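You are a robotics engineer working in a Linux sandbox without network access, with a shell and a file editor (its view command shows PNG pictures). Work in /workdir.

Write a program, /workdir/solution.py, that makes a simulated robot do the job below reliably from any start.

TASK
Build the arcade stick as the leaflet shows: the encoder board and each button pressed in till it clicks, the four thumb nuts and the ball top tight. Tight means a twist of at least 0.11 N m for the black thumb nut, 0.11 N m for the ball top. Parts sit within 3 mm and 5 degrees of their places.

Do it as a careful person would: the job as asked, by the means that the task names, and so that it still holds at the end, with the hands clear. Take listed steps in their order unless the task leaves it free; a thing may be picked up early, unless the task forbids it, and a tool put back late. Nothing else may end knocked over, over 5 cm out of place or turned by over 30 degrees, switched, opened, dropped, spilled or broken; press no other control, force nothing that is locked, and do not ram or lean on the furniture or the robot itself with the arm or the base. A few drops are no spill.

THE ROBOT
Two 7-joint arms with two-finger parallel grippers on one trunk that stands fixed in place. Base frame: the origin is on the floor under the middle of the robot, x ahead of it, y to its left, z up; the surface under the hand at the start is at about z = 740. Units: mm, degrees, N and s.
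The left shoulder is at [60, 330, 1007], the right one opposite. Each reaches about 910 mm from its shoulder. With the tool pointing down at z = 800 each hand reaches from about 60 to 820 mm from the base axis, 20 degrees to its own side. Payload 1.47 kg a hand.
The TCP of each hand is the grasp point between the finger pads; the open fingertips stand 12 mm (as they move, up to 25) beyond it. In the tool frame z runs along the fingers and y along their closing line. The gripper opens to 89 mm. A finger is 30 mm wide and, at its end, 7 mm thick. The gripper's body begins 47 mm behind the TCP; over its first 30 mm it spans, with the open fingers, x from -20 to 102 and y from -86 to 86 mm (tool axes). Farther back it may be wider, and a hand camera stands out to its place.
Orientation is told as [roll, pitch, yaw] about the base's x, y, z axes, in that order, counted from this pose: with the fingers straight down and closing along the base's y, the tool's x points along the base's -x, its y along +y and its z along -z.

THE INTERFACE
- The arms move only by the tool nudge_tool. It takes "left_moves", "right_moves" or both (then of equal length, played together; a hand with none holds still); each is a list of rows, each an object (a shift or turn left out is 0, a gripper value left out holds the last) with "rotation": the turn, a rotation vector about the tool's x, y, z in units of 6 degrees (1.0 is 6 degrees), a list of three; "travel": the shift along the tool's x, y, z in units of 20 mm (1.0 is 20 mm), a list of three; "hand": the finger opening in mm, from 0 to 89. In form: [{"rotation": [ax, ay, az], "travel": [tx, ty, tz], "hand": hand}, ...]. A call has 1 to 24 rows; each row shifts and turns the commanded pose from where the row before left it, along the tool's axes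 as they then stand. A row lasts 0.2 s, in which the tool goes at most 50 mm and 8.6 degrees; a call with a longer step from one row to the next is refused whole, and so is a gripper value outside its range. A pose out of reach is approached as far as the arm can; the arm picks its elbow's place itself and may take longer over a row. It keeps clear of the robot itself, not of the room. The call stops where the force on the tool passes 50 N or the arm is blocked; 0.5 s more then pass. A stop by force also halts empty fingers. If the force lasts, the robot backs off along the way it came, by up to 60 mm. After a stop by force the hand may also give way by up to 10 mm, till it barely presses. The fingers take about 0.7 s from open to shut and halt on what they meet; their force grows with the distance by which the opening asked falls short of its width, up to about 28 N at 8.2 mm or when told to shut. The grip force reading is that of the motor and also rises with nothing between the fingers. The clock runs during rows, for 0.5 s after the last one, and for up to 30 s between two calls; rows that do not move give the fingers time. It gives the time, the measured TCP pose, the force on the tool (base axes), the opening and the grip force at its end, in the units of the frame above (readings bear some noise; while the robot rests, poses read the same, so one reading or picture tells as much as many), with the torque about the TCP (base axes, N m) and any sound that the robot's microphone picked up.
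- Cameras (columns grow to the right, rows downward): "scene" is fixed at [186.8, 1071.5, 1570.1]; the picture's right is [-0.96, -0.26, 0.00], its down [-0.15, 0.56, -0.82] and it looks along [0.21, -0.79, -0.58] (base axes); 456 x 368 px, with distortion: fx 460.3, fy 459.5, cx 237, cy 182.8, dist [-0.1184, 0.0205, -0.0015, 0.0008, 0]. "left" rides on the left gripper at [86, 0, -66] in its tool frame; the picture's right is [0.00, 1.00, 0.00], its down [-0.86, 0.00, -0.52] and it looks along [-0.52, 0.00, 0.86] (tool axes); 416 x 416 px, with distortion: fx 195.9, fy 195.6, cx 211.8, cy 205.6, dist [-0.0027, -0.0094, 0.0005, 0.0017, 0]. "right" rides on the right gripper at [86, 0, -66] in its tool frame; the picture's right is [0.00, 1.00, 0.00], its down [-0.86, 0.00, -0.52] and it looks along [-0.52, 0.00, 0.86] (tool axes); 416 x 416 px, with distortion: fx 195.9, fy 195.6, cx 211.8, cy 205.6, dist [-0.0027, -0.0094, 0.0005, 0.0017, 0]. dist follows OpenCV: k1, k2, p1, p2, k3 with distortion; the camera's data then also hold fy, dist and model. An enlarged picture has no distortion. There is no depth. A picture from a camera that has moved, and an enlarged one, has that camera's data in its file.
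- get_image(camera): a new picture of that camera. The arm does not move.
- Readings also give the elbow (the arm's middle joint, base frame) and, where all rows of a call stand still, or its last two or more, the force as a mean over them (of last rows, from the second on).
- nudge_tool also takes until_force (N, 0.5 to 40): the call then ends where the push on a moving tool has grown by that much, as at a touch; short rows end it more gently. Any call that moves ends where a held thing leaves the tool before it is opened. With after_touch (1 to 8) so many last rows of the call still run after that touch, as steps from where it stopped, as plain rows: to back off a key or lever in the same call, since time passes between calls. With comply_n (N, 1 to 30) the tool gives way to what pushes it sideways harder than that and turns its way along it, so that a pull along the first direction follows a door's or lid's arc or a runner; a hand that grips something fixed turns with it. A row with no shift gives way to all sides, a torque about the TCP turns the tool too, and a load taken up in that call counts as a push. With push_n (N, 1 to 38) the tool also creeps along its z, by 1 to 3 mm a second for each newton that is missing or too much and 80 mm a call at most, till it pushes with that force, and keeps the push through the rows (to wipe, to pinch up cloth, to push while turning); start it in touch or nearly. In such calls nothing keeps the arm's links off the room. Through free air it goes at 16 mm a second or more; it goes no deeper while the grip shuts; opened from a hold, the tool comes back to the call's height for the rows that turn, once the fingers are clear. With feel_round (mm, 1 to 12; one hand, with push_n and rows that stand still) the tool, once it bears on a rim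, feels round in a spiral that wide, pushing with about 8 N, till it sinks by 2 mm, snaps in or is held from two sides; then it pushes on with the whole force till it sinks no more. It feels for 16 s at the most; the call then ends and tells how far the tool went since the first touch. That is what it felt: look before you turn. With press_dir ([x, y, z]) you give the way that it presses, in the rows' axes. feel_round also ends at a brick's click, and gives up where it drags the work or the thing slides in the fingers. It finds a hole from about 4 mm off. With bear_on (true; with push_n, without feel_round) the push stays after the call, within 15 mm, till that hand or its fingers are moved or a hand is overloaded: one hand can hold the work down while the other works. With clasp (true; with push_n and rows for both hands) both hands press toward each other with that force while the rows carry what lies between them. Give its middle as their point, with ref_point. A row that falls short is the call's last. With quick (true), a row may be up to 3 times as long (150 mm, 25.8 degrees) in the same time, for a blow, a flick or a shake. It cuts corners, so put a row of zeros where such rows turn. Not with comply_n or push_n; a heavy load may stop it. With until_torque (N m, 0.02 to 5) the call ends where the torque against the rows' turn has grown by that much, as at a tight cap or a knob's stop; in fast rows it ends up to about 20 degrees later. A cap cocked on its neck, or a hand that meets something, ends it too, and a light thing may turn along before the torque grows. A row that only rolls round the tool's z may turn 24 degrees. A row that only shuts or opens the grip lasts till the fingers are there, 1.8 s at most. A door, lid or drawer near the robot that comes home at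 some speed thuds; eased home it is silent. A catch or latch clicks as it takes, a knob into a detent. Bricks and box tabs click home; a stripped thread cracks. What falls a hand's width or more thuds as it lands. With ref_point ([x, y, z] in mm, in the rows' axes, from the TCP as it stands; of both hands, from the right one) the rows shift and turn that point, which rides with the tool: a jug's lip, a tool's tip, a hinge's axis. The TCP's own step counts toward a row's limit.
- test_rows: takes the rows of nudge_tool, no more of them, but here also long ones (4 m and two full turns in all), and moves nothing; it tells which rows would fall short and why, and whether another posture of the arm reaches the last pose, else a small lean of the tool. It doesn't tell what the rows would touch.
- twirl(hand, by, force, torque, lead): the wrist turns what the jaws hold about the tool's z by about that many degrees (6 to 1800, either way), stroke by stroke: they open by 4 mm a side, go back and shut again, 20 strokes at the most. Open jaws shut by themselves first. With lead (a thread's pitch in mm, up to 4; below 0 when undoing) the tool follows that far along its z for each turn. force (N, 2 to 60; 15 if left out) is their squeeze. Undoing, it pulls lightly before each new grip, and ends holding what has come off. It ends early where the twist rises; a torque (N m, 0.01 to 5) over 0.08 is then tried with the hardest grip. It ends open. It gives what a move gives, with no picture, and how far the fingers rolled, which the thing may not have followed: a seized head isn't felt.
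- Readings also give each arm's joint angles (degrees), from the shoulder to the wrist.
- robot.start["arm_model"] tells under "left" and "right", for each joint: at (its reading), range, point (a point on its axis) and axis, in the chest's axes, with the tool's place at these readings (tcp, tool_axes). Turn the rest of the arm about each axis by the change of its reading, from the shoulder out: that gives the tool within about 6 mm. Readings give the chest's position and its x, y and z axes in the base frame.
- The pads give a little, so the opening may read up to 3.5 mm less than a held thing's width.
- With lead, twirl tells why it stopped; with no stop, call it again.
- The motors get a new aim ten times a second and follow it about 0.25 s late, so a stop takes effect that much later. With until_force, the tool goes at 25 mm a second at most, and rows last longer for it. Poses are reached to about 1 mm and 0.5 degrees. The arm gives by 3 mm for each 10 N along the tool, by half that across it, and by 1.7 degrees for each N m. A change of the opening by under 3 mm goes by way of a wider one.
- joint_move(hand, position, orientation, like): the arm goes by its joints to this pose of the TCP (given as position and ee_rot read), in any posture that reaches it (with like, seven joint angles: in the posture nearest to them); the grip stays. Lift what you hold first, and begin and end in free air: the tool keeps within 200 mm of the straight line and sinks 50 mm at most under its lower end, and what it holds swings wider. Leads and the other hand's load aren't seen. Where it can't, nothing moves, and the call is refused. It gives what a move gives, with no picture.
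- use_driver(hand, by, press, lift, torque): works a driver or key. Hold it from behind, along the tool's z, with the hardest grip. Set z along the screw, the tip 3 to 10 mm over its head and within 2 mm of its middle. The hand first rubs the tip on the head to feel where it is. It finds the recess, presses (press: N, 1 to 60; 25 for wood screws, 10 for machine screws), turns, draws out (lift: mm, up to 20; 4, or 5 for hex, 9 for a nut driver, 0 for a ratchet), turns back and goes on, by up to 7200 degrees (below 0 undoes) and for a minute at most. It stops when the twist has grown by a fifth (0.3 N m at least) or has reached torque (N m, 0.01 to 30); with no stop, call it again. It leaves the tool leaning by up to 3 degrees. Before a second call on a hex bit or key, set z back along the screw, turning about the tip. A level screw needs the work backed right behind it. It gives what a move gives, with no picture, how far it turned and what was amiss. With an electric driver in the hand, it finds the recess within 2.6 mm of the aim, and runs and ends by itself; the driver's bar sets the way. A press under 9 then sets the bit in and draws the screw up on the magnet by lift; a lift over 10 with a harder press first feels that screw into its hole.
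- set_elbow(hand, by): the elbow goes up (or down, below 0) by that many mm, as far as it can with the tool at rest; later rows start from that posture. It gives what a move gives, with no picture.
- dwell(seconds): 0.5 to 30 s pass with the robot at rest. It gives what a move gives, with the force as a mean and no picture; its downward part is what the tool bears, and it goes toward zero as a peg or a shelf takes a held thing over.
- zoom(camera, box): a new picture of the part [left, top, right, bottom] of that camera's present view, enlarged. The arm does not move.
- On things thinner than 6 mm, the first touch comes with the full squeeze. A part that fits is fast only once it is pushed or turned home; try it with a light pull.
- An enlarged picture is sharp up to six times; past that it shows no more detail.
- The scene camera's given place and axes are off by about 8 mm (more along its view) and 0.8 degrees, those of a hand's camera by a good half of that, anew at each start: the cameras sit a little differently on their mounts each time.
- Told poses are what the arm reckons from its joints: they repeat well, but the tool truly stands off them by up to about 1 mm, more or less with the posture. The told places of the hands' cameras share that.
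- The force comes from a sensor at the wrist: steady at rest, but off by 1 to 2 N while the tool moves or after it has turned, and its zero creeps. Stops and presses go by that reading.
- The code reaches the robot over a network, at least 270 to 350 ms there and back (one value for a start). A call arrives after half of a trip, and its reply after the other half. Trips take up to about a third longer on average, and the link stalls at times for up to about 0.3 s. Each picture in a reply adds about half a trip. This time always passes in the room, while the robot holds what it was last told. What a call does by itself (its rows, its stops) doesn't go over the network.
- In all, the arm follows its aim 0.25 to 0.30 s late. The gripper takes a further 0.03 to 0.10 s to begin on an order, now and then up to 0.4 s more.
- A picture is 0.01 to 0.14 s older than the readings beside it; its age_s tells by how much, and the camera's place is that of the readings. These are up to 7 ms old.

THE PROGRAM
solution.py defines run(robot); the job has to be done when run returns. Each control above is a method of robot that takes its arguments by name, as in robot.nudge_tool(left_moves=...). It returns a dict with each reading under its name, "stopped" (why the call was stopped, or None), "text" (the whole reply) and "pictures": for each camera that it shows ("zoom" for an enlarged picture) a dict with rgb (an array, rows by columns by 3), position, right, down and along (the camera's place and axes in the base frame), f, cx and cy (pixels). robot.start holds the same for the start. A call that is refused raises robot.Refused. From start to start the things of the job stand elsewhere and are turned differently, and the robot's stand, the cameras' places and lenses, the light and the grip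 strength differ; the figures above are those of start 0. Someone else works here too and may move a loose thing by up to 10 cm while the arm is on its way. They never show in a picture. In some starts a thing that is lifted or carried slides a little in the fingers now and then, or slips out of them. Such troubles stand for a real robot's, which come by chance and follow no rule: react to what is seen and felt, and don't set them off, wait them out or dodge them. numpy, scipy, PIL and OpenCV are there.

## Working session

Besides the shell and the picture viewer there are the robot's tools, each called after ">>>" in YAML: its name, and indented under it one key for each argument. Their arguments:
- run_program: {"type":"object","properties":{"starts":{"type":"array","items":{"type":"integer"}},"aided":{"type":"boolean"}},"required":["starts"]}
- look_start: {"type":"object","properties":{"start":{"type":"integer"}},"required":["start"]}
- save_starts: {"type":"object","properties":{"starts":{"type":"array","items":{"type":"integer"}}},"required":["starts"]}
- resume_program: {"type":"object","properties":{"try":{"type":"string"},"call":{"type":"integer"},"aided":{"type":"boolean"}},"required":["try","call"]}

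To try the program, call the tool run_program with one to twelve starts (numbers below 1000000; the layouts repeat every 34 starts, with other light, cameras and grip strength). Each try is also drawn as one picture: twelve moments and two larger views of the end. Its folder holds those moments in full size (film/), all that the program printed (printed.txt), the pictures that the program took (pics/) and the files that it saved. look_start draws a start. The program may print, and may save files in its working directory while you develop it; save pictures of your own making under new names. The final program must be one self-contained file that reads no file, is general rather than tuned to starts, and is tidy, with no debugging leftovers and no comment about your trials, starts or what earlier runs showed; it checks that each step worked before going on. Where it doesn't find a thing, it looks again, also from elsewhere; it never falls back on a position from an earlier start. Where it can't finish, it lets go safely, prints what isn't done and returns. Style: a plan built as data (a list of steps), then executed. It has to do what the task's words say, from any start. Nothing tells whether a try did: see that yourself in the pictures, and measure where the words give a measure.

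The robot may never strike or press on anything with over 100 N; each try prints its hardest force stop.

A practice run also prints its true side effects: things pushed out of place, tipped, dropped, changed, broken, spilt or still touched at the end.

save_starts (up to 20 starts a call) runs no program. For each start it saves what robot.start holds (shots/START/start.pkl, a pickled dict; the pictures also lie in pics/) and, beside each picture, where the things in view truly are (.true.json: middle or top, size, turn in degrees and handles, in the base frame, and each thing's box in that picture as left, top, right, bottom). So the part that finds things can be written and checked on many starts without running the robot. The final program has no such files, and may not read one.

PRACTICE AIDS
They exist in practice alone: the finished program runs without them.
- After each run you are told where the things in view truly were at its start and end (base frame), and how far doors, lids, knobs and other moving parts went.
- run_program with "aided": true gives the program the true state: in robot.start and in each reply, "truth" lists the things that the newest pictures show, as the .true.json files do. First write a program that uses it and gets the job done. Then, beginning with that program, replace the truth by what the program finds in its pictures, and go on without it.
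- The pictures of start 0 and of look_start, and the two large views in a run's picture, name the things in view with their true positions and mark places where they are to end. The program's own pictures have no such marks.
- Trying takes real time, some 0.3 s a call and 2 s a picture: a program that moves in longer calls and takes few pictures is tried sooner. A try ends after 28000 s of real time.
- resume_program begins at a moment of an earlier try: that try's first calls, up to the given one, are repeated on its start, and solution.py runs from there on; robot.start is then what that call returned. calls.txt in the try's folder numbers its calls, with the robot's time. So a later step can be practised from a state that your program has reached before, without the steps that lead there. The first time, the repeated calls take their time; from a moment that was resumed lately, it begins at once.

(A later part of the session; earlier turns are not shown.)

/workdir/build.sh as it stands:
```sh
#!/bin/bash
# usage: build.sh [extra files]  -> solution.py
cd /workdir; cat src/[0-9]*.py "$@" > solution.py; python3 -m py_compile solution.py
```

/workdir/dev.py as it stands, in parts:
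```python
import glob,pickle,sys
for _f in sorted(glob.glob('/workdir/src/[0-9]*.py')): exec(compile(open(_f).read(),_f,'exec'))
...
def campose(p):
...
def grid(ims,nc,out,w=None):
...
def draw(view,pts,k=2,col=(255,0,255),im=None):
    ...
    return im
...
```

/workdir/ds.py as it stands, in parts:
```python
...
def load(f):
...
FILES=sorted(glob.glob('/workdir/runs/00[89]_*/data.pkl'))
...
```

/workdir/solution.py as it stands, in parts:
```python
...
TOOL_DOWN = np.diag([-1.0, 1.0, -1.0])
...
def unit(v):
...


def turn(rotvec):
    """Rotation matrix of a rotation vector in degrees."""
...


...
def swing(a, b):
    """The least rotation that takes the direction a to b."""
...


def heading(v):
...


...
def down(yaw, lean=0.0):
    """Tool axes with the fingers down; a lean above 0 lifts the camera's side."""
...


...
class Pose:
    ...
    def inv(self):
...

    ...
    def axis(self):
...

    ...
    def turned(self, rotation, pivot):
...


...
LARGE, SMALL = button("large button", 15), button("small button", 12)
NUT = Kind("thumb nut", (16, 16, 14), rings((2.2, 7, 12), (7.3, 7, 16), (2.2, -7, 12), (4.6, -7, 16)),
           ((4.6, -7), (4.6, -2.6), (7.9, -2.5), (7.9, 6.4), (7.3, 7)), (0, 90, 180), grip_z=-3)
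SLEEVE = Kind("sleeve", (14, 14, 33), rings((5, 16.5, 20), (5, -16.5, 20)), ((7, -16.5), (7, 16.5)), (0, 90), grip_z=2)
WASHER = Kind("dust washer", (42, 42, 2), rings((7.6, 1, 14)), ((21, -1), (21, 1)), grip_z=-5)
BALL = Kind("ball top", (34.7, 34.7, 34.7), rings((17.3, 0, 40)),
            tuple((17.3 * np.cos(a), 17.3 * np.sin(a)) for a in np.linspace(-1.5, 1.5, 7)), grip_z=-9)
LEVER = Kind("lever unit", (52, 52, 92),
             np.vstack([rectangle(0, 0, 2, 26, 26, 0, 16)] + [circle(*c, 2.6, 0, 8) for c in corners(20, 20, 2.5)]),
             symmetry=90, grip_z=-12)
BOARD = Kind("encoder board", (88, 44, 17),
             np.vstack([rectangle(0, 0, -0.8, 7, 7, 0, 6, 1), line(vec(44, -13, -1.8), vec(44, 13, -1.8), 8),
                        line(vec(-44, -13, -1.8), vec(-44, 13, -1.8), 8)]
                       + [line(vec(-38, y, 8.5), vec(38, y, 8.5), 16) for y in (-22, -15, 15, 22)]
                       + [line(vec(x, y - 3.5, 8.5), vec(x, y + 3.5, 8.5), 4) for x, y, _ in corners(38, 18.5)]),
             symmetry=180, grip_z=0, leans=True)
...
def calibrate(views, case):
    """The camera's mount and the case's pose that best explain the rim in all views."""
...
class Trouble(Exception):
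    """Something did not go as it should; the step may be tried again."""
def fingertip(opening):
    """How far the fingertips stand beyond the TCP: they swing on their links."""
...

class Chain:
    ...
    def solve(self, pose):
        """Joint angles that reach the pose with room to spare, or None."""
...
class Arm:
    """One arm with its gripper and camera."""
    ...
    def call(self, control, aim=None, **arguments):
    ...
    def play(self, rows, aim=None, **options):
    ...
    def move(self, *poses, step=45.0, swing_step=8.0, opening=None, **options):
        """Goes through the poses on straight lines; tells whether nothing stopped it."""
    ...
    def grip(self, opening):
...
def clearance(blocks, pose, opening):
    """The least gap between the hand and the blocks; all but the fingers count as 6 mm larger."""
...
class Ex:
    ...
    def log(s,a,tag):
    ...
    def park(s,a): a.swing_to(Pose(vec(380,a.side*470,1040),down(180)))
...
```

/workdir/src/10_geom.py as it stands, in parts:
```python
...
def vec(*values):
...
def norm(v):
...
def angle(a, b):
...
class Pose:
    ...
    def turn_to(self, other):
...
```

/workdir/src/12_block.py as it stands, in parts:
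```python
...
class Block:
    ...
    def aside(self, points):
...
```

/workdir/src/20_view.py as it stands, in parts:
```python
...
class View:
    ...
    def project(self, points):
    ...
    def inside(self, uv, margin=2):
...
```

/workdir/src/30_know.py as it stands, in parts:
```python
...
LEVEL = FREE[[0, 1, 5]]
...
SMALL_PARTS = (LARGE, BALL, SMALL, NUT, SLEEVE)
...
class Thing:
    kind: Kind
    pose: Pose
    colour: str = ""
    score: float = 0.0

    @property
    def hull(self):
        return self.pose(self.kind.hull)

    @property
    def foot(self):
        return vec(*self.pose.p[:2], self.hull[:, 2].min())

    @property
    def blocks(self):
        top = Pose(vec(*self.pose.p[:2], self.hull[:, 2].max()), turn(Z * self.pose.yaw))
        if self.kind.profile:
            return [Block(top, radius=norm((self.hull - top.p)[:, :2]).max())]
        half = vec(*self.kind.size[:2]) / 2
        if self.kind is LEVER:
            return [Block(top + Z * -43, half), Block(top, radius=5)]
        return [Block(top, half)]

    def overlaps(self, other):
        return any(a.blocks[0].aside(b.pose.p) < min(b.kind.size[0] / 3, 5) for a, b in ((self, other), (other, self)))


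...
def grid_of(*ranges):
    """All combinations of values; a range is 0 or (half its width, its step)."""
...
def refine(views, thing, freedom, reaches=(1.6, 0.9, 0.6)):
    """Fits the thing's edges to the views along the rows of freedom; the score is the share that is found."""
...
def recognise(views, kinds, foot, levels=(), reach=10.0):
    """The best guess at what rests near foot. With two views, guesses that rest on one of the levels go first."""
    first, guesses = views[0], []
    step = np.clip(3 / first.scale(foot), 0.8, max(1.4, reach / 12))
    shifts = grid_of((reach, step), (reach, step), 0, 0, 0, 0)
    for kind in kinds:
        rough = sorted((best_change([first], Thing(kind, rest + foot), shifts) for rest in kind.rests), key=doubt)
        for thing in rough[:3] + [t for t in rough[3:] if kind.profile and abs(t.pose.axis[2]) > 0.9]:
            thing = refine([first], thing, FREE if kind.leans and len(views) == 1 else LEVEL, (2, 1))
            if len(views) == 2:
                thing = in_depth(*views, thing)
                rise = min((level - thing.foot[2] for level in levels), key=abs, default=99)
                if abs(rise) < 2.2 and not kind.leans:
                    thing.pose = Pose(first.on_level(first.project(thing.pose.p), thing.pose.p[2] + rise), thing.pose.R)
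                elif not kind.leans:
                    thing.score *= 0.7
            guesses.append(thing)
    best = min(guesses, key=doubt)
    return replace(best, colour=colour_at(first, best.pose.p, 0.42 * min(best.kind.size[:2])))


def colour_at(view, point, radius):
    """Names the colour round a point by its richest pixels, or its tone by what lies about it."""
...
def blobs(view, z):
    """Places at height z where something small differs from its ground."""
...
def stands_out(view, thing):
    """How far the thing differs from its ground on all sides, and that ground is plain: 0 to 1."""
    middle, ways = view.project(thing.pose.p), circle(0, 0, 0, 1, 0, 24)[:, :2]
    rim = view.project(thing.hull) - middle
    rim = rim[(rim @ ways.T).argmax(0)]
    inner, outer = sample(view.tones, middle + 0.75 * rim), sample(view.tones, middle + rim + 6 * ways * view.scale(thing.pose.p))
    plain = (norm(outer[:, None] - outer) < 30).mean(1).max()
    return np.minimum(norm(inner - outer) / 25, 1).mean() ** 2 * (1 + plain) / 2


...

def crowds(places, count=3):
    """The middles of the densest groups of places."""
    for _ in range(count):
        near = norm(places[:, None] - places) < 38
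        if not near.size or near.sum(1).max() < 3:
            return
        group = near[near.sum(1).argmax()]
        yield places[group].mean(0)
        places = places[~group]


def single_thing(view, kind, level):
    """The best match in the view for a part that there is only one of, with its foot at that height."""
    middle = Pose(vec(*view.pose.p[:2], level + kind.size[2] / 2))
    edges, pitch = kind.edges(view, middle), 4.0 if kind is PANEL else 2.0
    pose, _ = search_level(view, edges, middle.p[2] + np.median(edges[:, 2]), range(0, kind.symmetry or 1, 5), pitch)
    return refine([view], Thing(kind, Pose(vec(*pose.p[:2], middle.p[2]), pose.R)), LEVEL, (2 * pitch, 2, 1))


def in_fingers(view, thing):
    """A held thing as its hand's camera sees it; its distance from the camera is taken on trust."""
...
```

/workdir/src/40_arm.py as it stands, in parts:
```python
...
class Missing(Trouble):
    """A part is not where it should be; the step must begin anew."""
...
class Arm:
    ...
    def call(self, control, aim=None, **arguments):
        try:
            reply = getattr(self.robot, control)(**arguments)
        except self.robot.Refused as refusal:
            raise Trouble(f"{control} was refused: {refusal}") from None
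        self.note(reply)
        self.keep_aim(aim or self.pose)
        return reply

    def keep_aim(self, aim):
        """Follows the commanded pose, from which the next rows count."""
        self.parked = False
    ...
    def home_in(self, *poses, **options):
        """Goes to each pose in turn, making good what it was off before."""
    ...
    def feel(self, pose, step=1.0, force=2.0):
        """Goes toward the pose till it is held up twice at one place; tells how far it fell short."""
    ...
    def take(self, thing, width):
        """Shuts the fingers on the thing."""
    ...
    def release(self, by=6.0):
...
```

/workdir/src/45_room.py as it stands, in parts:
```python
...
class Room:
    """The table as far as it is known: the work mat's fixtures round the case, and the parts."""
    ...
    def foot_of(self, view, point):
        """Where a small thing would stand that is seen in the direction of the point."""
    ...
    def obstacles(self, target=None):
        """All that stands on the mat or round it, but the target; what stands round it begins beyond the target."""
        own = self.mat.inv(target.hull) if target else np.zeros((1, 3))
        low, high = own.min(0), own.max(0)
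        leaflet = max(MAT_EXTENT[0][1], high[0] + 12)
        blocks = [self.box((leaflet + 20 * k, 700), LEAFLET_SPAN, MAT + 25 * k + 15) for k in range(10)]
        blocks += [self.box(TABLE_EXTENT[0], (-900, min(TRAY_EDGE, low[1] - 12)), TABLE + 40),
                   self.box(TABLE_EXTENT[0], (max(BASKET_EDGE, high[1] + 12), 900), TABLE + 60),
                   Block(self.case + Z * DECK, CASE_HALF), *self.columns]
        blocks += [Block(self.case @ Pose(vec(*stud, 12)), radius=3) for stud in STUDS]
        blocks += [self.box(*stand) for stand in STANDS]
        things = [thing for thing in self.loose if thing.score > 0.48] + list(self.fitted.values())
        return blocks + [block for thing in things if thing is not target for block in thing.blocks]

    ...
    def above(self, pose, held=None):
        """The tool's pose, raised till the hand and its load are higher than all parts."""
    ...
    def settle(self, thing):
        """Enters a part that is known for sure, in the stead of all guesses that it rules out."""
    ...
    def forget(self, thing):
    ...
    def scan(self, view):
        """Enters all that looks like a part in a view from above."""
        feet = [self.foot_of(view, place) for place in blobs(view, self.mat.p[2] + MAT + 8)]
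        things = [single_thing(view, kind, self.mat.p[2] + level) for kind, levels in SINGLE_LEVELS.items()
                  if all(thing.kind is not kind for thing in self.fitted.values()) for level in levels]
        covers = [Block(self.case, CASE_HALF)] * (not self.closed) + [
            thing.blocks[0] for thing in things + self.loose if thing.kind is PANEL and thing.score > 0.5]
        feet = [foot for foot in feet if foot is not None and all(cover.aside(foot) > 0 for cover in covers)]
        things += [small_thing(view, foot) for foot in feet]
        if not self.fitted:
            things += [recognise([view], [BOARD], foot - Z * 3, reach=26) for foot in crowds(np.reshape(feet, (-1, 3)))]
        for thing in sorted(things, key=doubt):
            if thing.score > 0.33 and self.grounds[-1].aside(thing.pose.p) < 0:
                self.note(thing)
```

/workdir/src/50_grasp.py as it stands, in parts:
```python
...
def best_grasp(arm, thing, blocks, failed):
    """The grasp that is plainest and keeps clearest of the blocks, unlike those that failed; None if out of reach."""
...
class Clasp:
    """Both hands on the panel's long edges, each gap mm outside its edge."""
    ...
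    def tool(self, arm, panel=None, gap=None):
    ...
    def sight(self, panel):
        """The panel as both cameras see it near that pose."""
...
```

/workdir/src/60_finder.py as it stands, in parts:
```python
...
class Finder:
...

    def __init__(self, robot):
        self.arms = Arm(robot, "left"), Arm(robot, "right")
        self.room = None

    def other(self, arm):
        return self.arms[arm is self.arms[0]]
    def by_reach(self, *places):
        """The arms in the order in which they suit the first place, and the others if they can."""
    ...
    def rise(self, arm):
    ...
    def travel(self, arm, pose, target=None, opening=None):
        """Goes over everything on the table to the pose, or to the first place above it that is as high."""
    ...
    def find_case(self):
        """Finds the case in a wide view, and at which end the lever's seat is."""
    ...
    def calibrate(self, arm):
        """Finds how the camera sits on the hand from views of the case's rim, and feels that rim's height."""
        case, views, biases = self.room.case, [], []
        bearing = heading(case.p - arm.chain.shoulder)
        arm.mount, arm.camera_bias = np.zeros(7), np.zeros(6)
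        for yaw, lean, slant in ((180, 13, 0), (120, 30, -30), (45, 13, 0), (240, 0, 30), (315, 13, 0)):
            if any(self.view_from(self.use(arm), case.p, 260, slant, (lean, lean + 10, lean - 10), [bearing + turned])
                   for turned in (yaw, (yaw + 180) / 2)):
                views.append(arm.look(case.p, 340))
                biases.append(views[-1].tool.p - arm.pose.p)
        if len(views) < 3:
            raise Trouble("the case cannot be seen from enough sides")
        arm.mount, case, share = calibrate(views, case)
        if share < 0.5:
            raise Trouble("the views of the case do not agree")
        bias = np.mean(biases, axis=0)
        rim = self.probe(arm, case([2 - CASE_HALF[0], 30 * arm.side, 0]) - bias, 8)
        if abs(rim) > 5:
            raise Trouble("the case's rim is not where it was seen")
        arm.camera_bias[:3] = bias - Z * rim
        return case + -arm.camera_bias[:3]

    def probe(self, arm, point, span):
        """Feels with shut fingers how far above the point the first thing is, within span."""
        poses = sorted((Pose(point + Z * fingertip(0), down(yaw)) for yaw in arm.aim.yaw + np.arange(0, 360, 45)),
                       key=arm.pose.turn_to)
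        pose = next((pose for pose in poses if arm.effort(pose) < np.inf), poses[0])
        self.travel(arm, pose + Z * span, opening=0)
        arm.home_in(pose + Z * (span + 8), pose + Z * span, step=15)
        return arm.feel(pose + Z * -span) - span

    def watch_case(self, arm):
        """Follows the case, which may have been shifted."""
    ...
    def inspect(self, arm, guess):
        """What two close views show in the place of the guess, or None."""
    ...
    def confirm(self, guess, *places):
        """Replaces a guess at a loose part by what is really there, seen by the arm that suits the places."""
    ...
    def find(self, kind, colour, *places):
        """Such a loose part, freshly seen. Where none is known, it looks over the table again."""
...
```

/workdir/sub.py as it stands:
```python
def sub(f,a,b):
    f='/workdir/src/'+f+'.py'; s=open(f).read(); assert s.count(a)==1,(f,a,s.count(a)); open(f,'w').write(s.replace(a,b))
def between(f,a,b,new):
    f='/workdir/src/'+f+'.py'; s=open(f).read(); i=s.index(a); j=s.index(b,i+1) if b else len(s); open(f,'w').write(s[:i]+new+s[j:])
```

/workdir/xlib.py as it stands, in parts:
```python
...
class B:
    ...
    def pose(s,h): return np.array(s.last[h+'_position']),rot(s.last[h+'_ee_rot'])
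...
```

```bash
cd /workdir && sed -i 's|norm(inner - outer) / 25, 1)|norm(inner - outer) / 14, 1)|' src/30_know.py && cat > /tmp/t9.py <<'E'
from ds import *
ims=[]
for f in FILES:
    d,V=load(f); room=Room(d['left_case'],[])
    k=[k for k in V if 'board' in k and 'top' in k][0]; vs=[V[k],V[k[:-3]+'obl']]
    t=recognise(vs,[BOARD],vec(*vs[0].at[:2],748)+[3,-2,0],reach=8); print(f[-11:-9],t.pose.p-vs[0].at,round(angle(t.pose.axis,Z)),vs[0].truth['tilt'],round(t.score,2))
    for k,v in V.items():
        if 'sur' in k and v.inside(v.project(t.pose.p)):
            r=refine([v],t,LEVEL,(2,1)); feet=[room.foot_of(v,p) for p in blobs(v,759)]; feet=np.array([p for p in feet if p is not None])
            cs=[(c,recognise([v],[BOARD],c-Z*3,reach=26)) for c in crowds(feet) if norm(c-t.pose.p)<50]
            print('   ',k,round(r.score,2),[((c-t.pose.p).round(),round(x.score,2),(x.pose.p-t.pose.p).round()) for c,x in cs])
            if r.score<.6: ims.append(cv2.getRectSubPix(draw(v,r.pose(BOARD.marks[:,:3]),3),(390,390),tuple(3*v.project(t.pose.p))))
grid(ims,5,'my/v.png',300)
E
export OMP_NUM_THREADS=1 OPENBLAS_NUM_THREADS=1; python3 /tmp/t9.py | sed 's/array//g; s/np.float64//g'
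```

```text
28 [-0.08  0.32  0.86] 22 21 0.74
    right_sur0 0.79 []
t7 [-0.07  0.47  0.7 ] 0 0 0.67
    right_sur0 0.71 [(([ -3.,  -6., -15.]), (0.72), ([-1., -0., -2.]))]
10 [ 0.08 -0.15  0.85] 9 9 0.77
    right_sur0 0.69 [(([-1., -7., -9.]), (0.64), ([-0.,  0., -3.]))]
15 [-0.48  0.66  0.7 ] 16 16 0.77
    right_sur0 0.74 [(([-2., 11., -9.]), (0.74), ([ 1., -0., -0.]))]
18 [-0.06 -0.46  0.23] 0 0 0.84
    right_sur0 0.76 [(([  2.,  -2., -14.]), (0.7), ([-0., -0., -3.]))]
21 [-1.03 -0.38  2.03] 18 16 0.63
    right_sur1 0.49 [(([  0.,  -2., -10.]), (0.64), ([-0.,  1., -4.]))]
24 [-0.5  -1.5   0.15] 19 18 0.72
    right_sur0 0.58 []
26 [-0.12  0.14  1.3 ] 10 9 0.61
    right_sur0 0.5 []
    right_sur1 0.4 []
```

View /workdir/my/v.png

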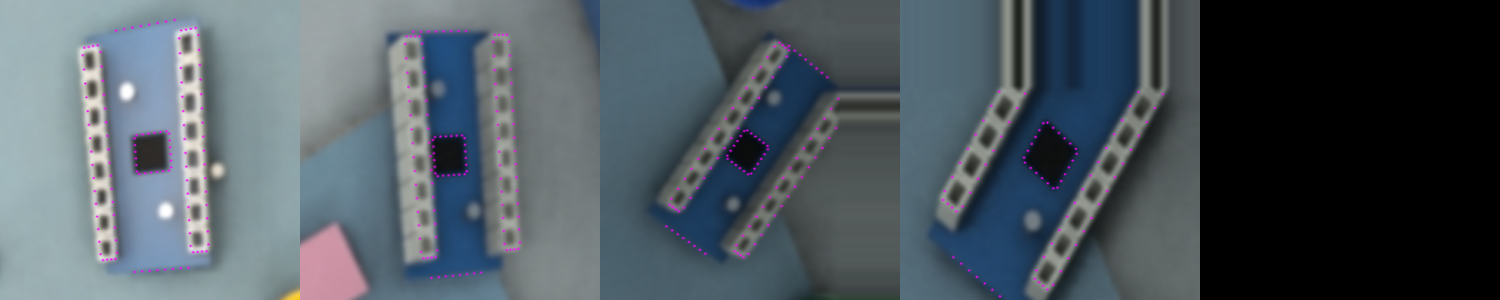

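```bash
cd /workdir && python3 - <<'E'
from sub import *
between('30_know','def crowds','def single_thing','')
sub('45_room','''            things += [recognise([view], [BOARD], foot - Z * 3, reach=26) for foot in crowds(np.reshape(feet, (-1, 3)))]
''','''            chips = [foot for foot in feet if np.sum(norm(feet - foot) < 42) > 2
                     and colour_at(view, foot + Z * 8, 7) in ("black", "blue")]
            things += [recognise([view], [BOARD], foot, reach=14) for foot in chips]
''')
sub('30_know','max(1.4, reach / 12)','1.4')
E
cat > src/65_handler.py <<'E'


# ---------------------------------------------------------------- handling parts

MEETING = vec(460, 0, 1010)     # where one hand passes a part to the other


def from_above(held):
    return held.pose.axis[2] < -0.7


class Handler(Finder):
    """Picks loose parts up, turns them the right way up, carries them and sets them down."""

    def __init__(self, robot):
        super().__init__(robot)
        self.failed_grasps = []

    def pick(self, thing, *places, may_clear=True):
        """Takes the thing with the arm that suits the places, and returns that arm."""
        choices = []
        for arm in self.by_reach(thing.pose.p, *places):
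            grasp = best_grasp(arm, thing, self.room.blocks(thing), self.failed_grasps)
            if grasp:
                choices.append((grasp.cost + 4 * len(choices), arm, grasp))
            if grasp and grasp.cost < 5:
                break
        if not choices:
            raise Trouble(f"the {thing.kind.name} is out of reach")
        _, arm, grasp = min(choices, key=lambda choice: choice[0])
        if may_clear and self.clear_way(thing, grasp.pose, grasp.opening):
            return self.pick(thing, *places, may_clear=False)
        back = -grasp.pose.axis
        depth = min(thing.kind.size[2], 24) + 6
        self.travel(self.use(arm), grasp.pose + back * depth, thing, grasp.opening)
        self.failed_grasps.append(grasp.pose)
        if arm.feel(grasp.pose + back * depth, step=5, force=4) > 3:
            raise Trouble(f"the way to the {thing.kind.name} is blocked")
        self.check_still_there(arm, thing)
        arm.home_in(grasp.pose + back * (depth - 2))
        if arm.feel(grasp.pose, step=2.5, force=3) > 1.8:
            raise Trouble(f"the fingers met something beside the {thing.kind.name}")
        arm.take(thing, grasp.width)
        self.failed_grasps.pop()
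        self.room.forget(thing)
        arm.go(arm.aim + Z * 24, step=6)
        return arm

    def check_still_there(self, arm, thing):
        seen = refine([arm.look(thing.pose.p, 60 + max(thing.kind.size))], thing, LEVEL, (2.5, 1.6, 0.9))
        if seen.score < 0.25 or norm(seen.pose.p - thing.pose.p) > 3.5:
            self.failed_grasps.pop()
            raise Missing(f"the {thing.kind.name} is no longer where it was seen")

    def clear_way(self, target, pose, opening):
        """Moves a small part away that would be under the hand; tells whether there was one."""
        for guess in self.room.likely:
            if guess is not target and clearance(guess.blocks, pose, opening) < 1:
                thing = self.confirm(guess)
                if thing and thing.kind in SMALL_PARTS and clearance(thing.blocks, pose, opening) < 1:
                    self.set_down(self.turn_upright(self.pick(thing, may_clear=False)), away_from=pose.p)
                return True
        return False

    def check_hold(self, arm):
        """Makes sure that the part still sits in the fingers as it was taken."""
        held = arm.held
        expected = replace(held, pose=arm.pose @ held.pose)
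        seen = in_fingers(arm.look(expected.pose.p, 45 + 1.2 * max(held.kind.size)), expected)
        if seen.score > 0.4 and (norm(seen.pose.p - expected.pose.p) > 2.2 or seen.pose.turn_to(expected.pose) > 5):
            arm.held = replace(held, pose=arm.pose.inv @ seen.pose)
            raise Trouble(f"the {held.kind.name} has slid in the fingers")

    def turn_upright(self, arm):
        """Passes the part from hand to hand till one holds it from above, and returns that arm."""
        while not from_above(arm.held):
            arm = self.hand_over(arm)
        return arm

    def hand_over(self, giver):
        taker, held = self.other(giver), giver.held
        end_on = abs(held.pose.axis[2]) > 0.7
        axes = turn(X * -90 * giver.side) @ down(180) if end_on else down(-90 * giver.side)
        self.travel(giver, Pose(MEETING - axes @ held.pose.p, axes))
        self.check_hold(giver)
        part = replace(held, pose=giver.pose @ held.pose)
        end = np.sign(part.pose.axis[1]) * taker.side
        out, width = part.pose.axis * end, held.kind.width(end)
        axes = swing(Y * taker.side, out) @ turn(X * -90 * taker.side) @ down(180 - 90 * taker.side)
        goal = Pose(part.pose(Z * held.kind.waist) + out * (HAND_GAP + fingertip(width)), axes)
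        self.travel(taker, goal + out * 110, opening=max(width + 10, 38))
        taker.home_in(goal + out * 40, goal + out * 22, step=15)
        if taker.feel(goal, step=2, force=3) > 1.8:
            taker.go(goal + out * 110, step=15)
            raise Trouble("the hands could not meet")
        try:
            taker.take(part, width)
        except Missing:
            taker.grip(width + 10)
            taker.go(goal + out * 110, step=15)
            raise
        giver.release(12)
        giver.go(giver.aim + out * -100, step=15)
        return self.use(taker)

    def goal_for(self, arm, place, turns, wrist_free=False):
        """The tool's pose that puts the held part in the place, turned by any of these; None if there is none."""
        blocks, options = self.room.columns, []
        for yaw in turns:
            goal = place.turned(turn(Z * yaw), place.p) @ arm.held.pose.inv
            effort = arm.effort(self.room.above(goal, arm.held), goal)
            if effort < np.inf and clearance(blocks, goal, arm.opening) > 5:
                options.append((abs(arm.chain.solve(goal)[6]) if wrist_free else goal.turn_to(arm.pose) + effort, goal))
        return min(options, key=lambda option: option[0])[1] if options else None

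    def free_spot(self, near, away_from):
        """A place on the mat with room round it that both arms reach."""
        room = self.room
        spots = room.mat(grid_of((160, 16), (380, 16), 0) + [-25, 0, MAT])
        space = np.min([block.aside(spots) for block in room.obstacles()] + [10 - room.grounds[1].aside(spots)], axis=0)
        for arm in self.arms:
            space -= np.maximum(0, np.abs(norm((spots - arm.chain.shoulder)[:, :2]) - 460) - 200)
        if away_from is not None:
            space = np.minimum(space, norm(spots - away_from) - 70)
        return spots[np.argmax(np.minimum(space, 60) - norm(spots - near) / 50)]

    def set_down(self, arm, away_from=None):
        """Sets the held part on a free place of the mat, upright if it is held from above."""
        held = arm.held
        axes = TOOL_DOWN @ held.pose.R
        if from_above(held):
            axes = swing(axes[:, 2], Z) @ axes
        place = Pose(self.free_spot(arm.pose.p, away_from) - Z * (held.kind.hull @ axes[2]).min(), axes)
        goal = self.goal_for(arm, place, range(0, 360, 30))
        if goal is None:
            raise Trouble(f"there is no place to set the {held.kind.name} down")
        self.travel(self.use(arm), goal + Z * 30)
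        arm.feel(goal + Z * 14, step=5, force=3)
        arm.feel(goal + Z * -8, step=1.5)
        self.room.settle(replace(held, pose=arm.pose @ held.pose))
        arm.release(10)
        self.rise(arm)

    def fetch(self, step):
        """Takes up a part for the step so that it can be fitted: returns the arm and its pose at the seat."""
        seat = self.room.case @ step.seat
        for _ in range(4):
            arm = self.pick(self.find(step.kind, step.colour, seat.p), seat.p)
            hold = arm.held.pose
            straight = angle(hold.axis, -Z) < 3 and abs(hold.inv.p[:2]).max() < (2 if step.fit.lead else 13)
            goal = straight and self.goal_for(arm, seat, range(0, 360, step.kind.symmetry or 15), step.fit.lead > 0)
            if goal:
                return arm, goal
            self.set_down(self.turn_upright(arm))
        raise Trouble(f"the {step.kind.name} could not be taken the right way")

    def recover(self):
        """Frees both hands and lifts them clear; what they hold is set down on the mat."""
        for arm in sorted(self.arms, key=lambda arm: bool(arm.held)):
            if arm.held:
                self.set_down(arm)
            elif not arm.parked:
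                arm.release(5 if arm.opening > 3 else 0)
                self.rise(arm)
E
cat > src/70_builder.py <<'E'


# ---------------------------------------------------------------- fitting parts

TIGHT = 0.16    # N m; the task asks for 0.11
WIGGLES = [np.zeros(3)] + [turn(Z * 137.5 * k) @ X * 0.55 * np.sqrt(k + 1) for k in range(1, 15)]


class Builder(Handler):
    """The actions that the plan's steps are made of."""

    def get_ready(self, _):
        self.room = Room(self.find_case(), self.arms)
        first, second = (self.calibrate(arm) for arm in self.arms)
        if norm(first.p - second.p) > 3:
            raise Trouble("the two cameras do not agree on the case")
        self.room = Room(between(first, second, 99, 99, 2)[0], self.arms)

    def survey(self, _):
        for viewpoint in SURVEY:
            self.scan(*viewpoint)

    def insert(self, step):
        """Fetches the part and lowers it into its seat, feeling about if it meets a rim. The hand keeps hold."""
        arm, goal = self.fetch(step)
        fit, self.worker = step.fit, arm
        self.travel(arm, goal + Z * (fit.entry + 22))
        arm.home_in(goal + Z * (fit.entry + 18), step=12)
        self.check_hold(arm)
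        arm.home_in(goal + Z * (fit.entry + 9), step=5)
        arm.clicked, height, middle, tries = False, fit.entry + 1, goal, 0
        while height > fit.caught:
            if tries == len(WIGGLES):
                raise Trouble(f"the {step.kind.name} does not go in")
            aim = middle + WIGGLES[tries]
            arm.home_in(aim + Z * (height + 2.5), step=3)
            before, height = height, fit.deepest + arm.feel(aim + Z * fit.deepest, step=1.5 if fit.entry > 30 else 1)
            middle, tries = (aim, 1) if height < before - 4 else (middle, tries + 1)
        self.room.fitted[step] = replace(arm.held, pose=self.room.case @ step.seat)

    def push_home(self, arm):
        """Presses harder and harder till there is a click; tells whether there was one."""
        for force in (9, 16, 24, 32):
            if not arm.clicked:
                arm.play([{}] * 3, push_n=force)
        return arm.clicked

    def snap_held(self, step):
        arm = self.worker
        if not arm.held:
            raise Missing(f"the {step.kind.name} is no longer in the hand")
        arm.play([{}] * 3, push_n=8)
        if not self.push_home(arm):
            raise Missing(f"the {step.kind.name} did not click")

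    def let_go(self, _):
        self.worker.release(7)
        self.worker.go(self.worker.aim + Z * 22, step=6)

    def top_of(self, step):
        return (self.room.case @ step.seat)(Z * step.kind.size[2] / 2)

    def press(self, step):
        """Presses a button that lies in its hole with the shut fingers."""
        arm, top = self.worker, self.top_of(step)
        if self.probe(self.use(arm), top, 15, 3) < -2:
            raise Missing("the button is not in its hole")
        clicked = self.push_home(arm)
        proud = (arm.pose(Z * fingertip(0)) - top)[2]
        self.rise(arm)
        if proud > 3:
            raise Missing("the button does not go into its hole")
        if not clicked and proud > 0.3:
            raise Trouble("the button did not click")

    def tighten(self, step):
        """Screws the part down till it is tight, and feels that it has come all the way."""
        arm, top, kind = self.worker, self.top_of(step), step.kind
        if not arm.held:
            self.grip_on_thread(arm, step)
        arm.held, tight = None, False
        for _ in range(4):
            if not tight:
                arm.call("twirl", hand=arm.name, by=1800, force=15, torque=TIGHT, lead=step.fit.lead)
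                tight = "torque asked for" in arm.text
        arm.go(arm.aim + Z * kind.size[2], step=8)
        proud = self.probe(arm, top, 9, 3)
        if proud < -2.5:
            raise Missing(f"the {kind.name} is not on its thread")
        if proud > 1.8 and tight:
            self.grip_on_thread(arm, step)
            arm.call("twirl", hand=arm.name, by=-540, force=30, lead=-step.fit.lead)
        if proud > 1.8 or not tight:
            raise Trouble(f"the {kind.name} has not run home")

    def grip_on_thread(self, arm, step):
        proud = self.probe(self.use(arm), self.top_of(step), 12, 3)
        if not -2.5 < proud < step.fit.caught + 2:
            raise Missing(f"the {step.kind.name} is not on its thread")
        tips = (self.room.case @ step.seat)(Z * (proud + step.kind.grip_z[0]))
        pose = Pose(tips + Z * fingertip(step.kind.width(1)), down(heading(tips - arm.chain.shoulder) + 180))
        self.travel(arm, pose + Z * (step.kind.size[2] + 5), opening=step.kind.width(1) + 9)
        arm.feel(pose, step=3, force=3)

    def look_over(self, step):
        """Sees from two sides that the part sits in its seat."""
        expected = self.room.fitted[step]
        seen = self.inspect(self.worker, expected)
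        if seen is None:
            raise Trouble(f"the {step.kind.name} cannot be seen in its seat")
        if norm(seen.pose.p - expected.pose.p) > 3.5 or angle(seen.pose.axis, Z) > 6:
            self.room.settle(seen)
            raise Missing(f"the {step.kind.name} does not sit in its seat")

    def follow_case(self, _):
        self.watch_case(self.worker)

    def lay_panel(self, step):
        """Carries the panel between both hands over the lever and lowers it on the studs."""
        for _ in range(6):
            panel, seat = self.find(PANEL, ""), self.room.case @ step.seat
            over = seat + Z * 62
            lifted = Pose(vec(*panel.pose.p[:2], over.p[2]), turn(Z * panel.pose.yaw))
            route = [panel.pose, lifted, *between(lifted, over, 100, 30), seat]
            clasp = Clasp(self.arms, panel.pose, route, self.room.blocks(panel))
            if not any(self.clear_way(panel, clasp.tool(arm), clasp.hooks[arm].opening) for arm in self.arms):
                break
        try:
            self.hook_on(clasp, panel)
            self.carry_panel(clasp, lifted, over, seat)
        finally:
            self.unhook(clasp)
        self.room.forget(panel)
        self.room.fitted[step] = replace(panel, pose=seat)

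    def hook_on(self, clasp, panel):
        for arm in sorted(self.arms, key=lambda arm: arm.parked):
            self.travel(arm, clasp.tool(arm, gap=25), panel, clasp.hooks[arm].opening)
        for arm in self.arms:
            arm.go(self.room.above(clasp.tool(arm)), step=10)
            arm.feel(clasp.tool(arm) + Z * 30, step=5, force=4)
        seen = clasp.sight(panel.pose)
        if seen.score < 0.25 or norm(seen.pose.p - panel.pose.p) > 3:
            raise Missing("the panel is no longer where it was seen")
        for arm in self.arms:
            arm.home_in(clasp.tool(arm) + Z * 18, step=5)
            if arm.feel(clasp.tool(arm), step=2, force=3) > 1.8:
                raise Trouble("a finger met something beside the panel")
        clasp.go(panel.pose, clasp.SHUT, 1)

    def carry_panel(self, clasp, lifted, over, seat):
        start = clasp.panel
        try:
            clasp.go(start + Z * 10, clasp.SHUT, 2)
            if abs(clasp.sight(clasp.panel).pose.p[2] - clasp.panel.p[2]) > 4:
                raise Trouble("the panel did not come up with the hands")
            clasp.go(lifted, clasp.SHUT, 8)
            clasp.go(over, clasp.SHUT, 8)
            for height, step in ((22, 5), (14, 2)):
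                seen = clasp.sight(clasp.panel)
                if seen.score < 0.25:
                    raise Trouble("the panel is not seen between the hands")
                goal = seat @ seen.pose.inv @ clasp.panel
                clasp.go(Pose(vec(*goal.p[:2], clasp.panel.p[2]), goal.R), clasp.SHUT, 2)
                clasp.go(goal + Z * height, clasp.SHUT, step)
            for wiggle in WIGGLES:
                clasp.move(goal + wiggle + Z * 5.5, clasp.SHUT, 0.7, until_force=3)
                if clasp.panel.p[2] < goal.p[2] + 8:
                    return
                clasp.go(goal + wiggle + Z * 12, clasp.SHUT, 2)
            raise Trouble("the panel does not go on the studs")
        except Trouble:
            if norm((clasp.panel.p - start.p)[:2]) > 10:
                clasp.go(Pose(vec(*clasp.panel.p[:2], over.p[2]), clasp.panel.R), clasp.SHUT, 5)
                clasp.go(lifted, clasp.SHUT, 8)
            clasp.move(start, clasp.SHUT, 4, until_force=6)
            raise

    def unhook(self, clasp):
        if clasp.gap < clasp.OPEN:
            clasp.go(clasp.panel + Z * 0.5, clasp.OPEN + 2, 1)
        for arm in self.arms:
            self.rise(arm)
        for arm in self.arms:
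            arm.go(arm.aim + unit((arm.aim.p - clasp.panel.p) * [1, 1, 0]) * 25 + Y * 70 * arm.side + Z * 60)
        self.worker = self.use(self.arms[0])

    def feel_panel(self, _):
        """Feels that both ends of the panel lie on the rim, and rubs an end down that has stayed on its studs."""
        for place in ([-50, 95, DECK], [50, -100, DECK]):
            point = self.room.case(place)
            if self.probe(self.worker, point, 13, 3) > 1.5:
                self.worker.play([{}] * 3, push_n=6, feel_round=4)
                raise Trouble("the panel did not lie flat")
E
cat > src/80_plan.py <<'E'


# ---------------------------------------------------------------- the plan

@dataclass(eq=False)
class Fit:
    """How a kind of part goes in. Heights count from where it ends."""
    z: float            # of its middle, in the case's frame
    actions: tuple
    entry: float = 0    # where it can first touch its seat
    caught: float = 0   # under this it has gone in
    deepest: float = 0  # how far the hand takes it
    lead: float = 0     # its thread's pitch


@dataclass(eq=False)
class Step:
    title: str
    actions: tuple
    kind: Kind = None
    colour: str = ""
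    seat: Pose = None
    fit: Fit = None


PRESSED = Fit(-2.35, (Builder.insert, Builder.let_go, Builder.press), entry=18.4, caught=14.8, deepest=8.5)
FITS = {
    BOARD: Fit(-39.3, (Builder.insert, Builder.snap_held, Builder.let_go, Builder.look_over), 8, 2.5, -2),
    LEVER: Fit(-4, (Builder.insert, Builder.let_go, Builder.look_over), entry=17, caught=2.5, deepest=-3),
    PANEL: Fit(1.5, (Builder.lay_panel, Builder.feel_panel)),
    NUT: Fit(10, (Builder.insert, Builder.tighten), entry=9, caught=6.3, deepest=1, lead=0.7),
    LARGE: PRESSED,
    SMALL: PRESSED,
    SLEEVE: Fit(15, (Builder.insert, Builder.let_go), entry=43.5, caught=3, deepest=-2),
    WASHER: Fit(4, (Builder.insert, Builder.let_go, Builder.look_over), entry=39, caught=20, deepest=3.5),
    BALL: Fit(51, (Builder.insert, Builder.tighten), entry=8.5, caught=7, deepest=2, lead=1.0),
}


def fitting(kind, place, colour=""):
    fit = FITS[kind]
    title = f"fit the {colour + ' ' * bool(colour)}{kind.name} at {place}"
    return Step(title, fit.actions + (Builder.follow_case,), kind, colour, Pose(vec(*place, fit.z)), fit)


PLAN = [
    Step("find the case and the parts", (Builder.get_ready, Builder.survey)),
    fitting(BOARD, (0, -42)),
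    fitting(LEVER, SHAFT),
    fitting(PANEL, (0, 0)),
    *(fitting(NUT, stud) for stud in STUDS),
    *(fitting(LARGE, hole, colour) for colour, holes in LARGE_HOLES.items() for hole in holes),
    *(fitting(SMALL, hole) for hole in SMALL_HOLES),
    fitting(SLEEVE, SHAFT),
    fitting(WASHER, SHAFT),
    fitting(BALL, SHAFT),
]
ATTEMPTS = 8


def perform(builder, step):
    """Does the step's actions. One that fails is tried again; if the part has gone astray, all are."""
    actions = list(step.actions)
    for attempt in range(ATTEMPTS):
        try:
            if attempt and builder.room:
                builder.recover()
            while actions:
                actions[0](builder, step)
                actions.pop(0)
            return True
        except Trouble as trouble:
            print(f"{step.title}: {trouble}")
            if isinstance(trouble, Missing):
                builder.room.fitted.pop(step, None)
                actions = list(step.actions)
    return False


def run(robot):
    builder = Builder(robot)
    undone = list(PLAN)
    while undone and perform(builder, undone[0]):
        undone.pop(0)
    try:
        if builder.room:
            builder.recover()
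        for arm in builder.arms:
            builder.park(arm)
    except Trouble as trouble:
        print(f"the hands could not be drawn back: {trouble}")
    print("not done: " + "; ".join(step.title for step in undone) if undone else "the arcade stick is built")
E
python3 - <<'E'
import sys; sys.path.insert(0,'/workdir')
from sub import *
sub('60_finder','''    def probe(self, arm, point, span):
        """Feels with shut fingers how far above the point the first thing is, within span."""''','''    def probe(self, arm, point, above, below):
        """Feels with shut fingers how far over the point the first thing is, between these limits."""''')
sub('60_finder','''        self.travel(arm, pose + Z * span, opening=0)
        arm.home_in(pose + Z * (span + 8), pose + Z * span, step=15)
        return arm.feel(pose + Z * -span) - span''','''        self.travel(arm, pose + Z * (above + 5), opening=0)
        arm.home_in(pose + Z * (above + 2), step=10)
        return arm.feel(pose + Z * -below) - below''')
sub('60_finder','- bias, 8)','- bias, 8, 8)')
sub('45_room','things = [thing for thing in self.loose if thing.score > 0.48] + list','things = self.likely + list')
sub('45_room','''    @property
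    def grounds''','''    @property
    def likely(self):
        return [thing for thing in self.loose if thing.score > (0.45 if thing.kind in SMALL_PARTS else 0.55)]

    @property
    def grounds''')
sub('40_arm','''        self.keep_aim(aim or self.pose)
        return reply''','''        self.keep_aim(aim or self.pose)
        if self.held and self.opening < 4:
            lost, self.held = self.held, None
            raise Missing(f"the {lost.kind.name} has slipped out of the fingers")
        return reply''')
sub('70_builder','''    def get_ready(''','''    def __init__(self, robot):
        super().__init__(robot)
        self.worker = self.arms[0]      # the arm that fits the present part

    def get_ready(''')
E
cat > dbg.py <<'E'


import pickle, time as _t, traceback as _tb, os as _os
_run=run
class _D: n=0; last={}; views=[]; f=None; truth=[]; b=None; depth=0
def _fmt(x):
    if isinstance(x,Thing): return f"<{x.colour} {x.kind.name.split()[0]} {x.pose.p.round(1)} t{angle(x.pose.axis,Z):.0f} {x.score:.2f}>"
    if isinstance(x,Pose): return f"{x.p.round(1)}y{x.yaw:.1f}t{min(angle(x.axis,Z),angle(x.axis,-Z)):.0f}"
    if isinstance(x,Grasp): return f"G({_fmt(x.pose)} c{x.cost:.1f} gap{x.gap:.1f} o{x.opening:.0f})"
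    if isinstance(x,Arm): return x.name[0].upper()
    if isinstance(x,Kind): return x.name
    if isinstance(x,Step): return x.title
    if isinstance(x,View): return f"v{x.n}"
    if isinstance(x,np.ndarray): return str(x.round(1))
    if isinstance(x,(list,tuple)): return '('+','.join(map(_fmt,x[:6]))+')' if len(x)<9 else '..'
    if isinstance(x,(float,np.floating)): return f"{x:.2f}"
    if isinstance(x,(int,str,bool,np.bool_,type(None))): return str(x)
    return ''
def _log(*a): print(_D.n,f"{_D.last.get('time_s',0):.0f}s",*a,file=_D.f,flush=True)
def _true(p):
    ts=[t for t in _D.truth or [] if norm(p-t['centre'])<25]
    return ' '.join(f"TRUE[{t['name'].split()[-1]} {(p-t['centre']).round(1)} t{t['tilt']}]" for t in ts)
def _wrap(o,k,pre=False):
    g=o[k] if isinstance(o,dict) else getattr(o,k)
    def f(*a,**kw):
        s=' '.join(filter(None,map(_fmt,a)))
        if pre: _log('>',k,s)
        r=g(*a,**kw)
        if not pre: _log(k,s,'->',_fmt(r),_true(r.pose.p) if isinstance(r,Thing) else '',(f"at {(a[0].pose.p-a[1].p).round(1)} F{a[0].force.round(1)} j3={a[0].joints[2]:.0f}" if k=='feel' else ''))
        return r
    o.__setitem__(k,f) if isinstance(o,dict) else setattr(o,k,f)
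def _state(b):
    r=b.room; th=lambda t:(t.kind.name,t.pose.p,t.pose.R,t.colour,float(t.score))
    return dict(case=(r.case.p,r.case.R),mat=(r.mat.p,r.mat.R),loose=[th(t) for t in r.loose],fitted={s.title:th(t) for s,t in r.fitted.items()},arms={a.name:(a.mount,a.camera_bias,a.parked) for a in b.arms},n=_D.n,truth=_D.truth,
        lens={a.name:{k:b.arms[0].robot.start['pictures'][a.name][k] for k in('f','cx','cy')} for a in b.arms})
def _restore(b,st):
    K={k.name:k for k in FITS}; th=lambda t:Thing(K[t[0]],Pose(np.array(t[1]),np.array(t[2])),t[3],t[4])
    b.room=Room(Pose(*map(np.array,st['mat'])),b.arms); b.room.case=Pose(*map(np.array,st['case'])); b.room.loose=[th(t) for t in st['loose']]
    b.room.fitted={s:th(st['fitted'][s.title]) for s in PLAN if s.title in st['fitted']}
    for a in b.arms: m,c,a.parked=st['arms'][a.name]; a.mount,a.camera_bias=np.array(m),np.array(c)
def run(robot):
    global print
    np.set_printoptions(suppress=True); _D.f=open('log.txt','w'); _p=print; G=run.__globals__; states={}; vf=open('views.pkl','wb'); st=G.get('_RESUME')
    def print(*a,file=None,**k):
        if file: _p(*a,file=file,**k)
        else: _log('!!',*a)
    if st:
        _D.n=st['n']; robot.start['pictures']={k:dict(v,rgb=np.zeros((416,416,3))) for k,v in st['lens'].items()}
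    class P:
        def __getattr__(_,k):
            if k in('start','Refused'): return getattr(robot,k)
            def f(**kw):
                try: r=getattr(robot,k)(**kw)
                finally: _D.n+=1
                if k=='zoom': _D.pic=r['pictures']['zoom']; _D.truth=r.get('truth')
                else:
                    _D.last=r; ex=[l for l in r['text'].split('\n') if l.strip() and not l.startswith(('left_','right_','chest','time_s')) and 'by as much as was asked' not in l]
                    if ex or k in('twirl','joint_move'): _log('  ',k,' | '.join(ex)[:200])
                return r
            return f
    look=Arm.look
    def lk(a,*x):
        v=look(a,*x); v.n=_D.n; p=_D.pic
        pickle.dump(dict(n=v.n,png=cv2.imencode('.jpg',np.array(p['rgb']),[1,97,7,0x111111])[1].tobytes(),f=p['f'],cx=p['cx'],cy=p['cy'],tool=(v.tool.p,v.tool.R),tcp=(a.pose.p,a.pose.R),mount=a.mount,arm=a.name,truth=_D.truth),vf); vf.flush(); return v
    Arm.look=lk
    for o,ks,pre in ((G,'best_grasp in_fingers',0),(Finder,'inspect probe calibrate find_case',0),(Finder,'scan',1),(Arm,'feel',0),(Arm,'take',1),(Clasp,'sight move',0),(Room,'move_case',1),(Handler,'hand_over set_down recover',1)):
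        for k in ks.split(): _wrap(o,k,pre)
    cs=Handler.check_still_there; rf=refine
    def cst(s,a,t):
        def r(*x): q=rf(*x); _log('still',_fmt(x[0]),(q.pose.p-t.pose.p).round(1),_fmt(q.score)); return q
        G['refine']=r
        try: return cs(s,a,t)
        finally: G['refine']=rf
    Handler.check_still_there=cst
    pf=perform
    def perf(b,step):
        if st and not b.room: _restore(b,st)
        if st and (step.title in st['fitted'] or step is PLAN[0]): return True
        if b.room: states[step.title]=_state(b); pickle.dump(states,open('states.pkl','wb'))
        _log('=====',step.title,f'cpu {_t.process_time():.0f}'); return pf(b,step)
    G['perform']=perf
    try: _run(P())
    except Exception: _log('CRASH',_tb.format_exc()); _p('CRASH',_tb.format_exc()[-300:])
    _log(f'end cpu {_t.process_time():.0f}')
E
cat > x_flip.py <<'E'

def _flips(b,step):
    for g in sorted([t for t in b.room.loose if t.kind in SMALL_PARTS and t.score>.45 and (t.colour=='red' or t.kind is SMALL or t.foot[2]<745 or t.pose.axis[2]<.9)],key=lambda t:t.pose.p[1]):
        if g in b.room.loose and g.score<1: b.confirm(g)
    for t in list(b.room.loose):
        if t.score>=1 and t.pose.axis[2]<.8:
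            t=b.confirm(t)
            if t: b.set_down(b.turn_upright(b.pick(t))); b.confirm(b.room.loose[-1])
PLAN[:]=[PLAN[0],Step('flips',(_flips,))]+PLAN[1:4]
E
cd /workdir; export OMP_NUM_THREADS=1 OPENBLAS_NUM_THREADS=1; python3 /tmp/t2.py 8 | sed 's/array//g; s/np.float64//g'; sed -i '/thing.v = view/d' src/30_know.py; ./build.sh dbg.py x_flip.py; python3 -m pyflakes solution.py 2>&1 | head
```

```text
7 33 [[46, 38, 37, 34, 33], [77], [76, 50], [78]]
8 30 [[74, 42, 41, 37, 35, 35, 35, 33], [79], [78, 53, 36], [82, 33]]
16 46 [[60, 38, 38, 36, 34], [81], [77, 62], [79, 38, 34]]
12 32 [[73, 42, 39, 34], [59], [82, 52], [81, 51, 40]]
11 38 [[70, 37, 36, 35, 35, 35, 35, 34], [73], [79, 51], [76, 41, 36, 35]]
23 40 [[64, 41, 41, 40, 38, 36, 33], [74], [74, 48], [83, 35, 33]]
12 41 [[62, 40, 38, 38, 35, 34], [79], [59, 49], [82, 46, 38]]
8 41 [[59, 36, 35, 35], [74], [74, 58, 34], [77, 38]]
python3.13: No module named pyflakes
```

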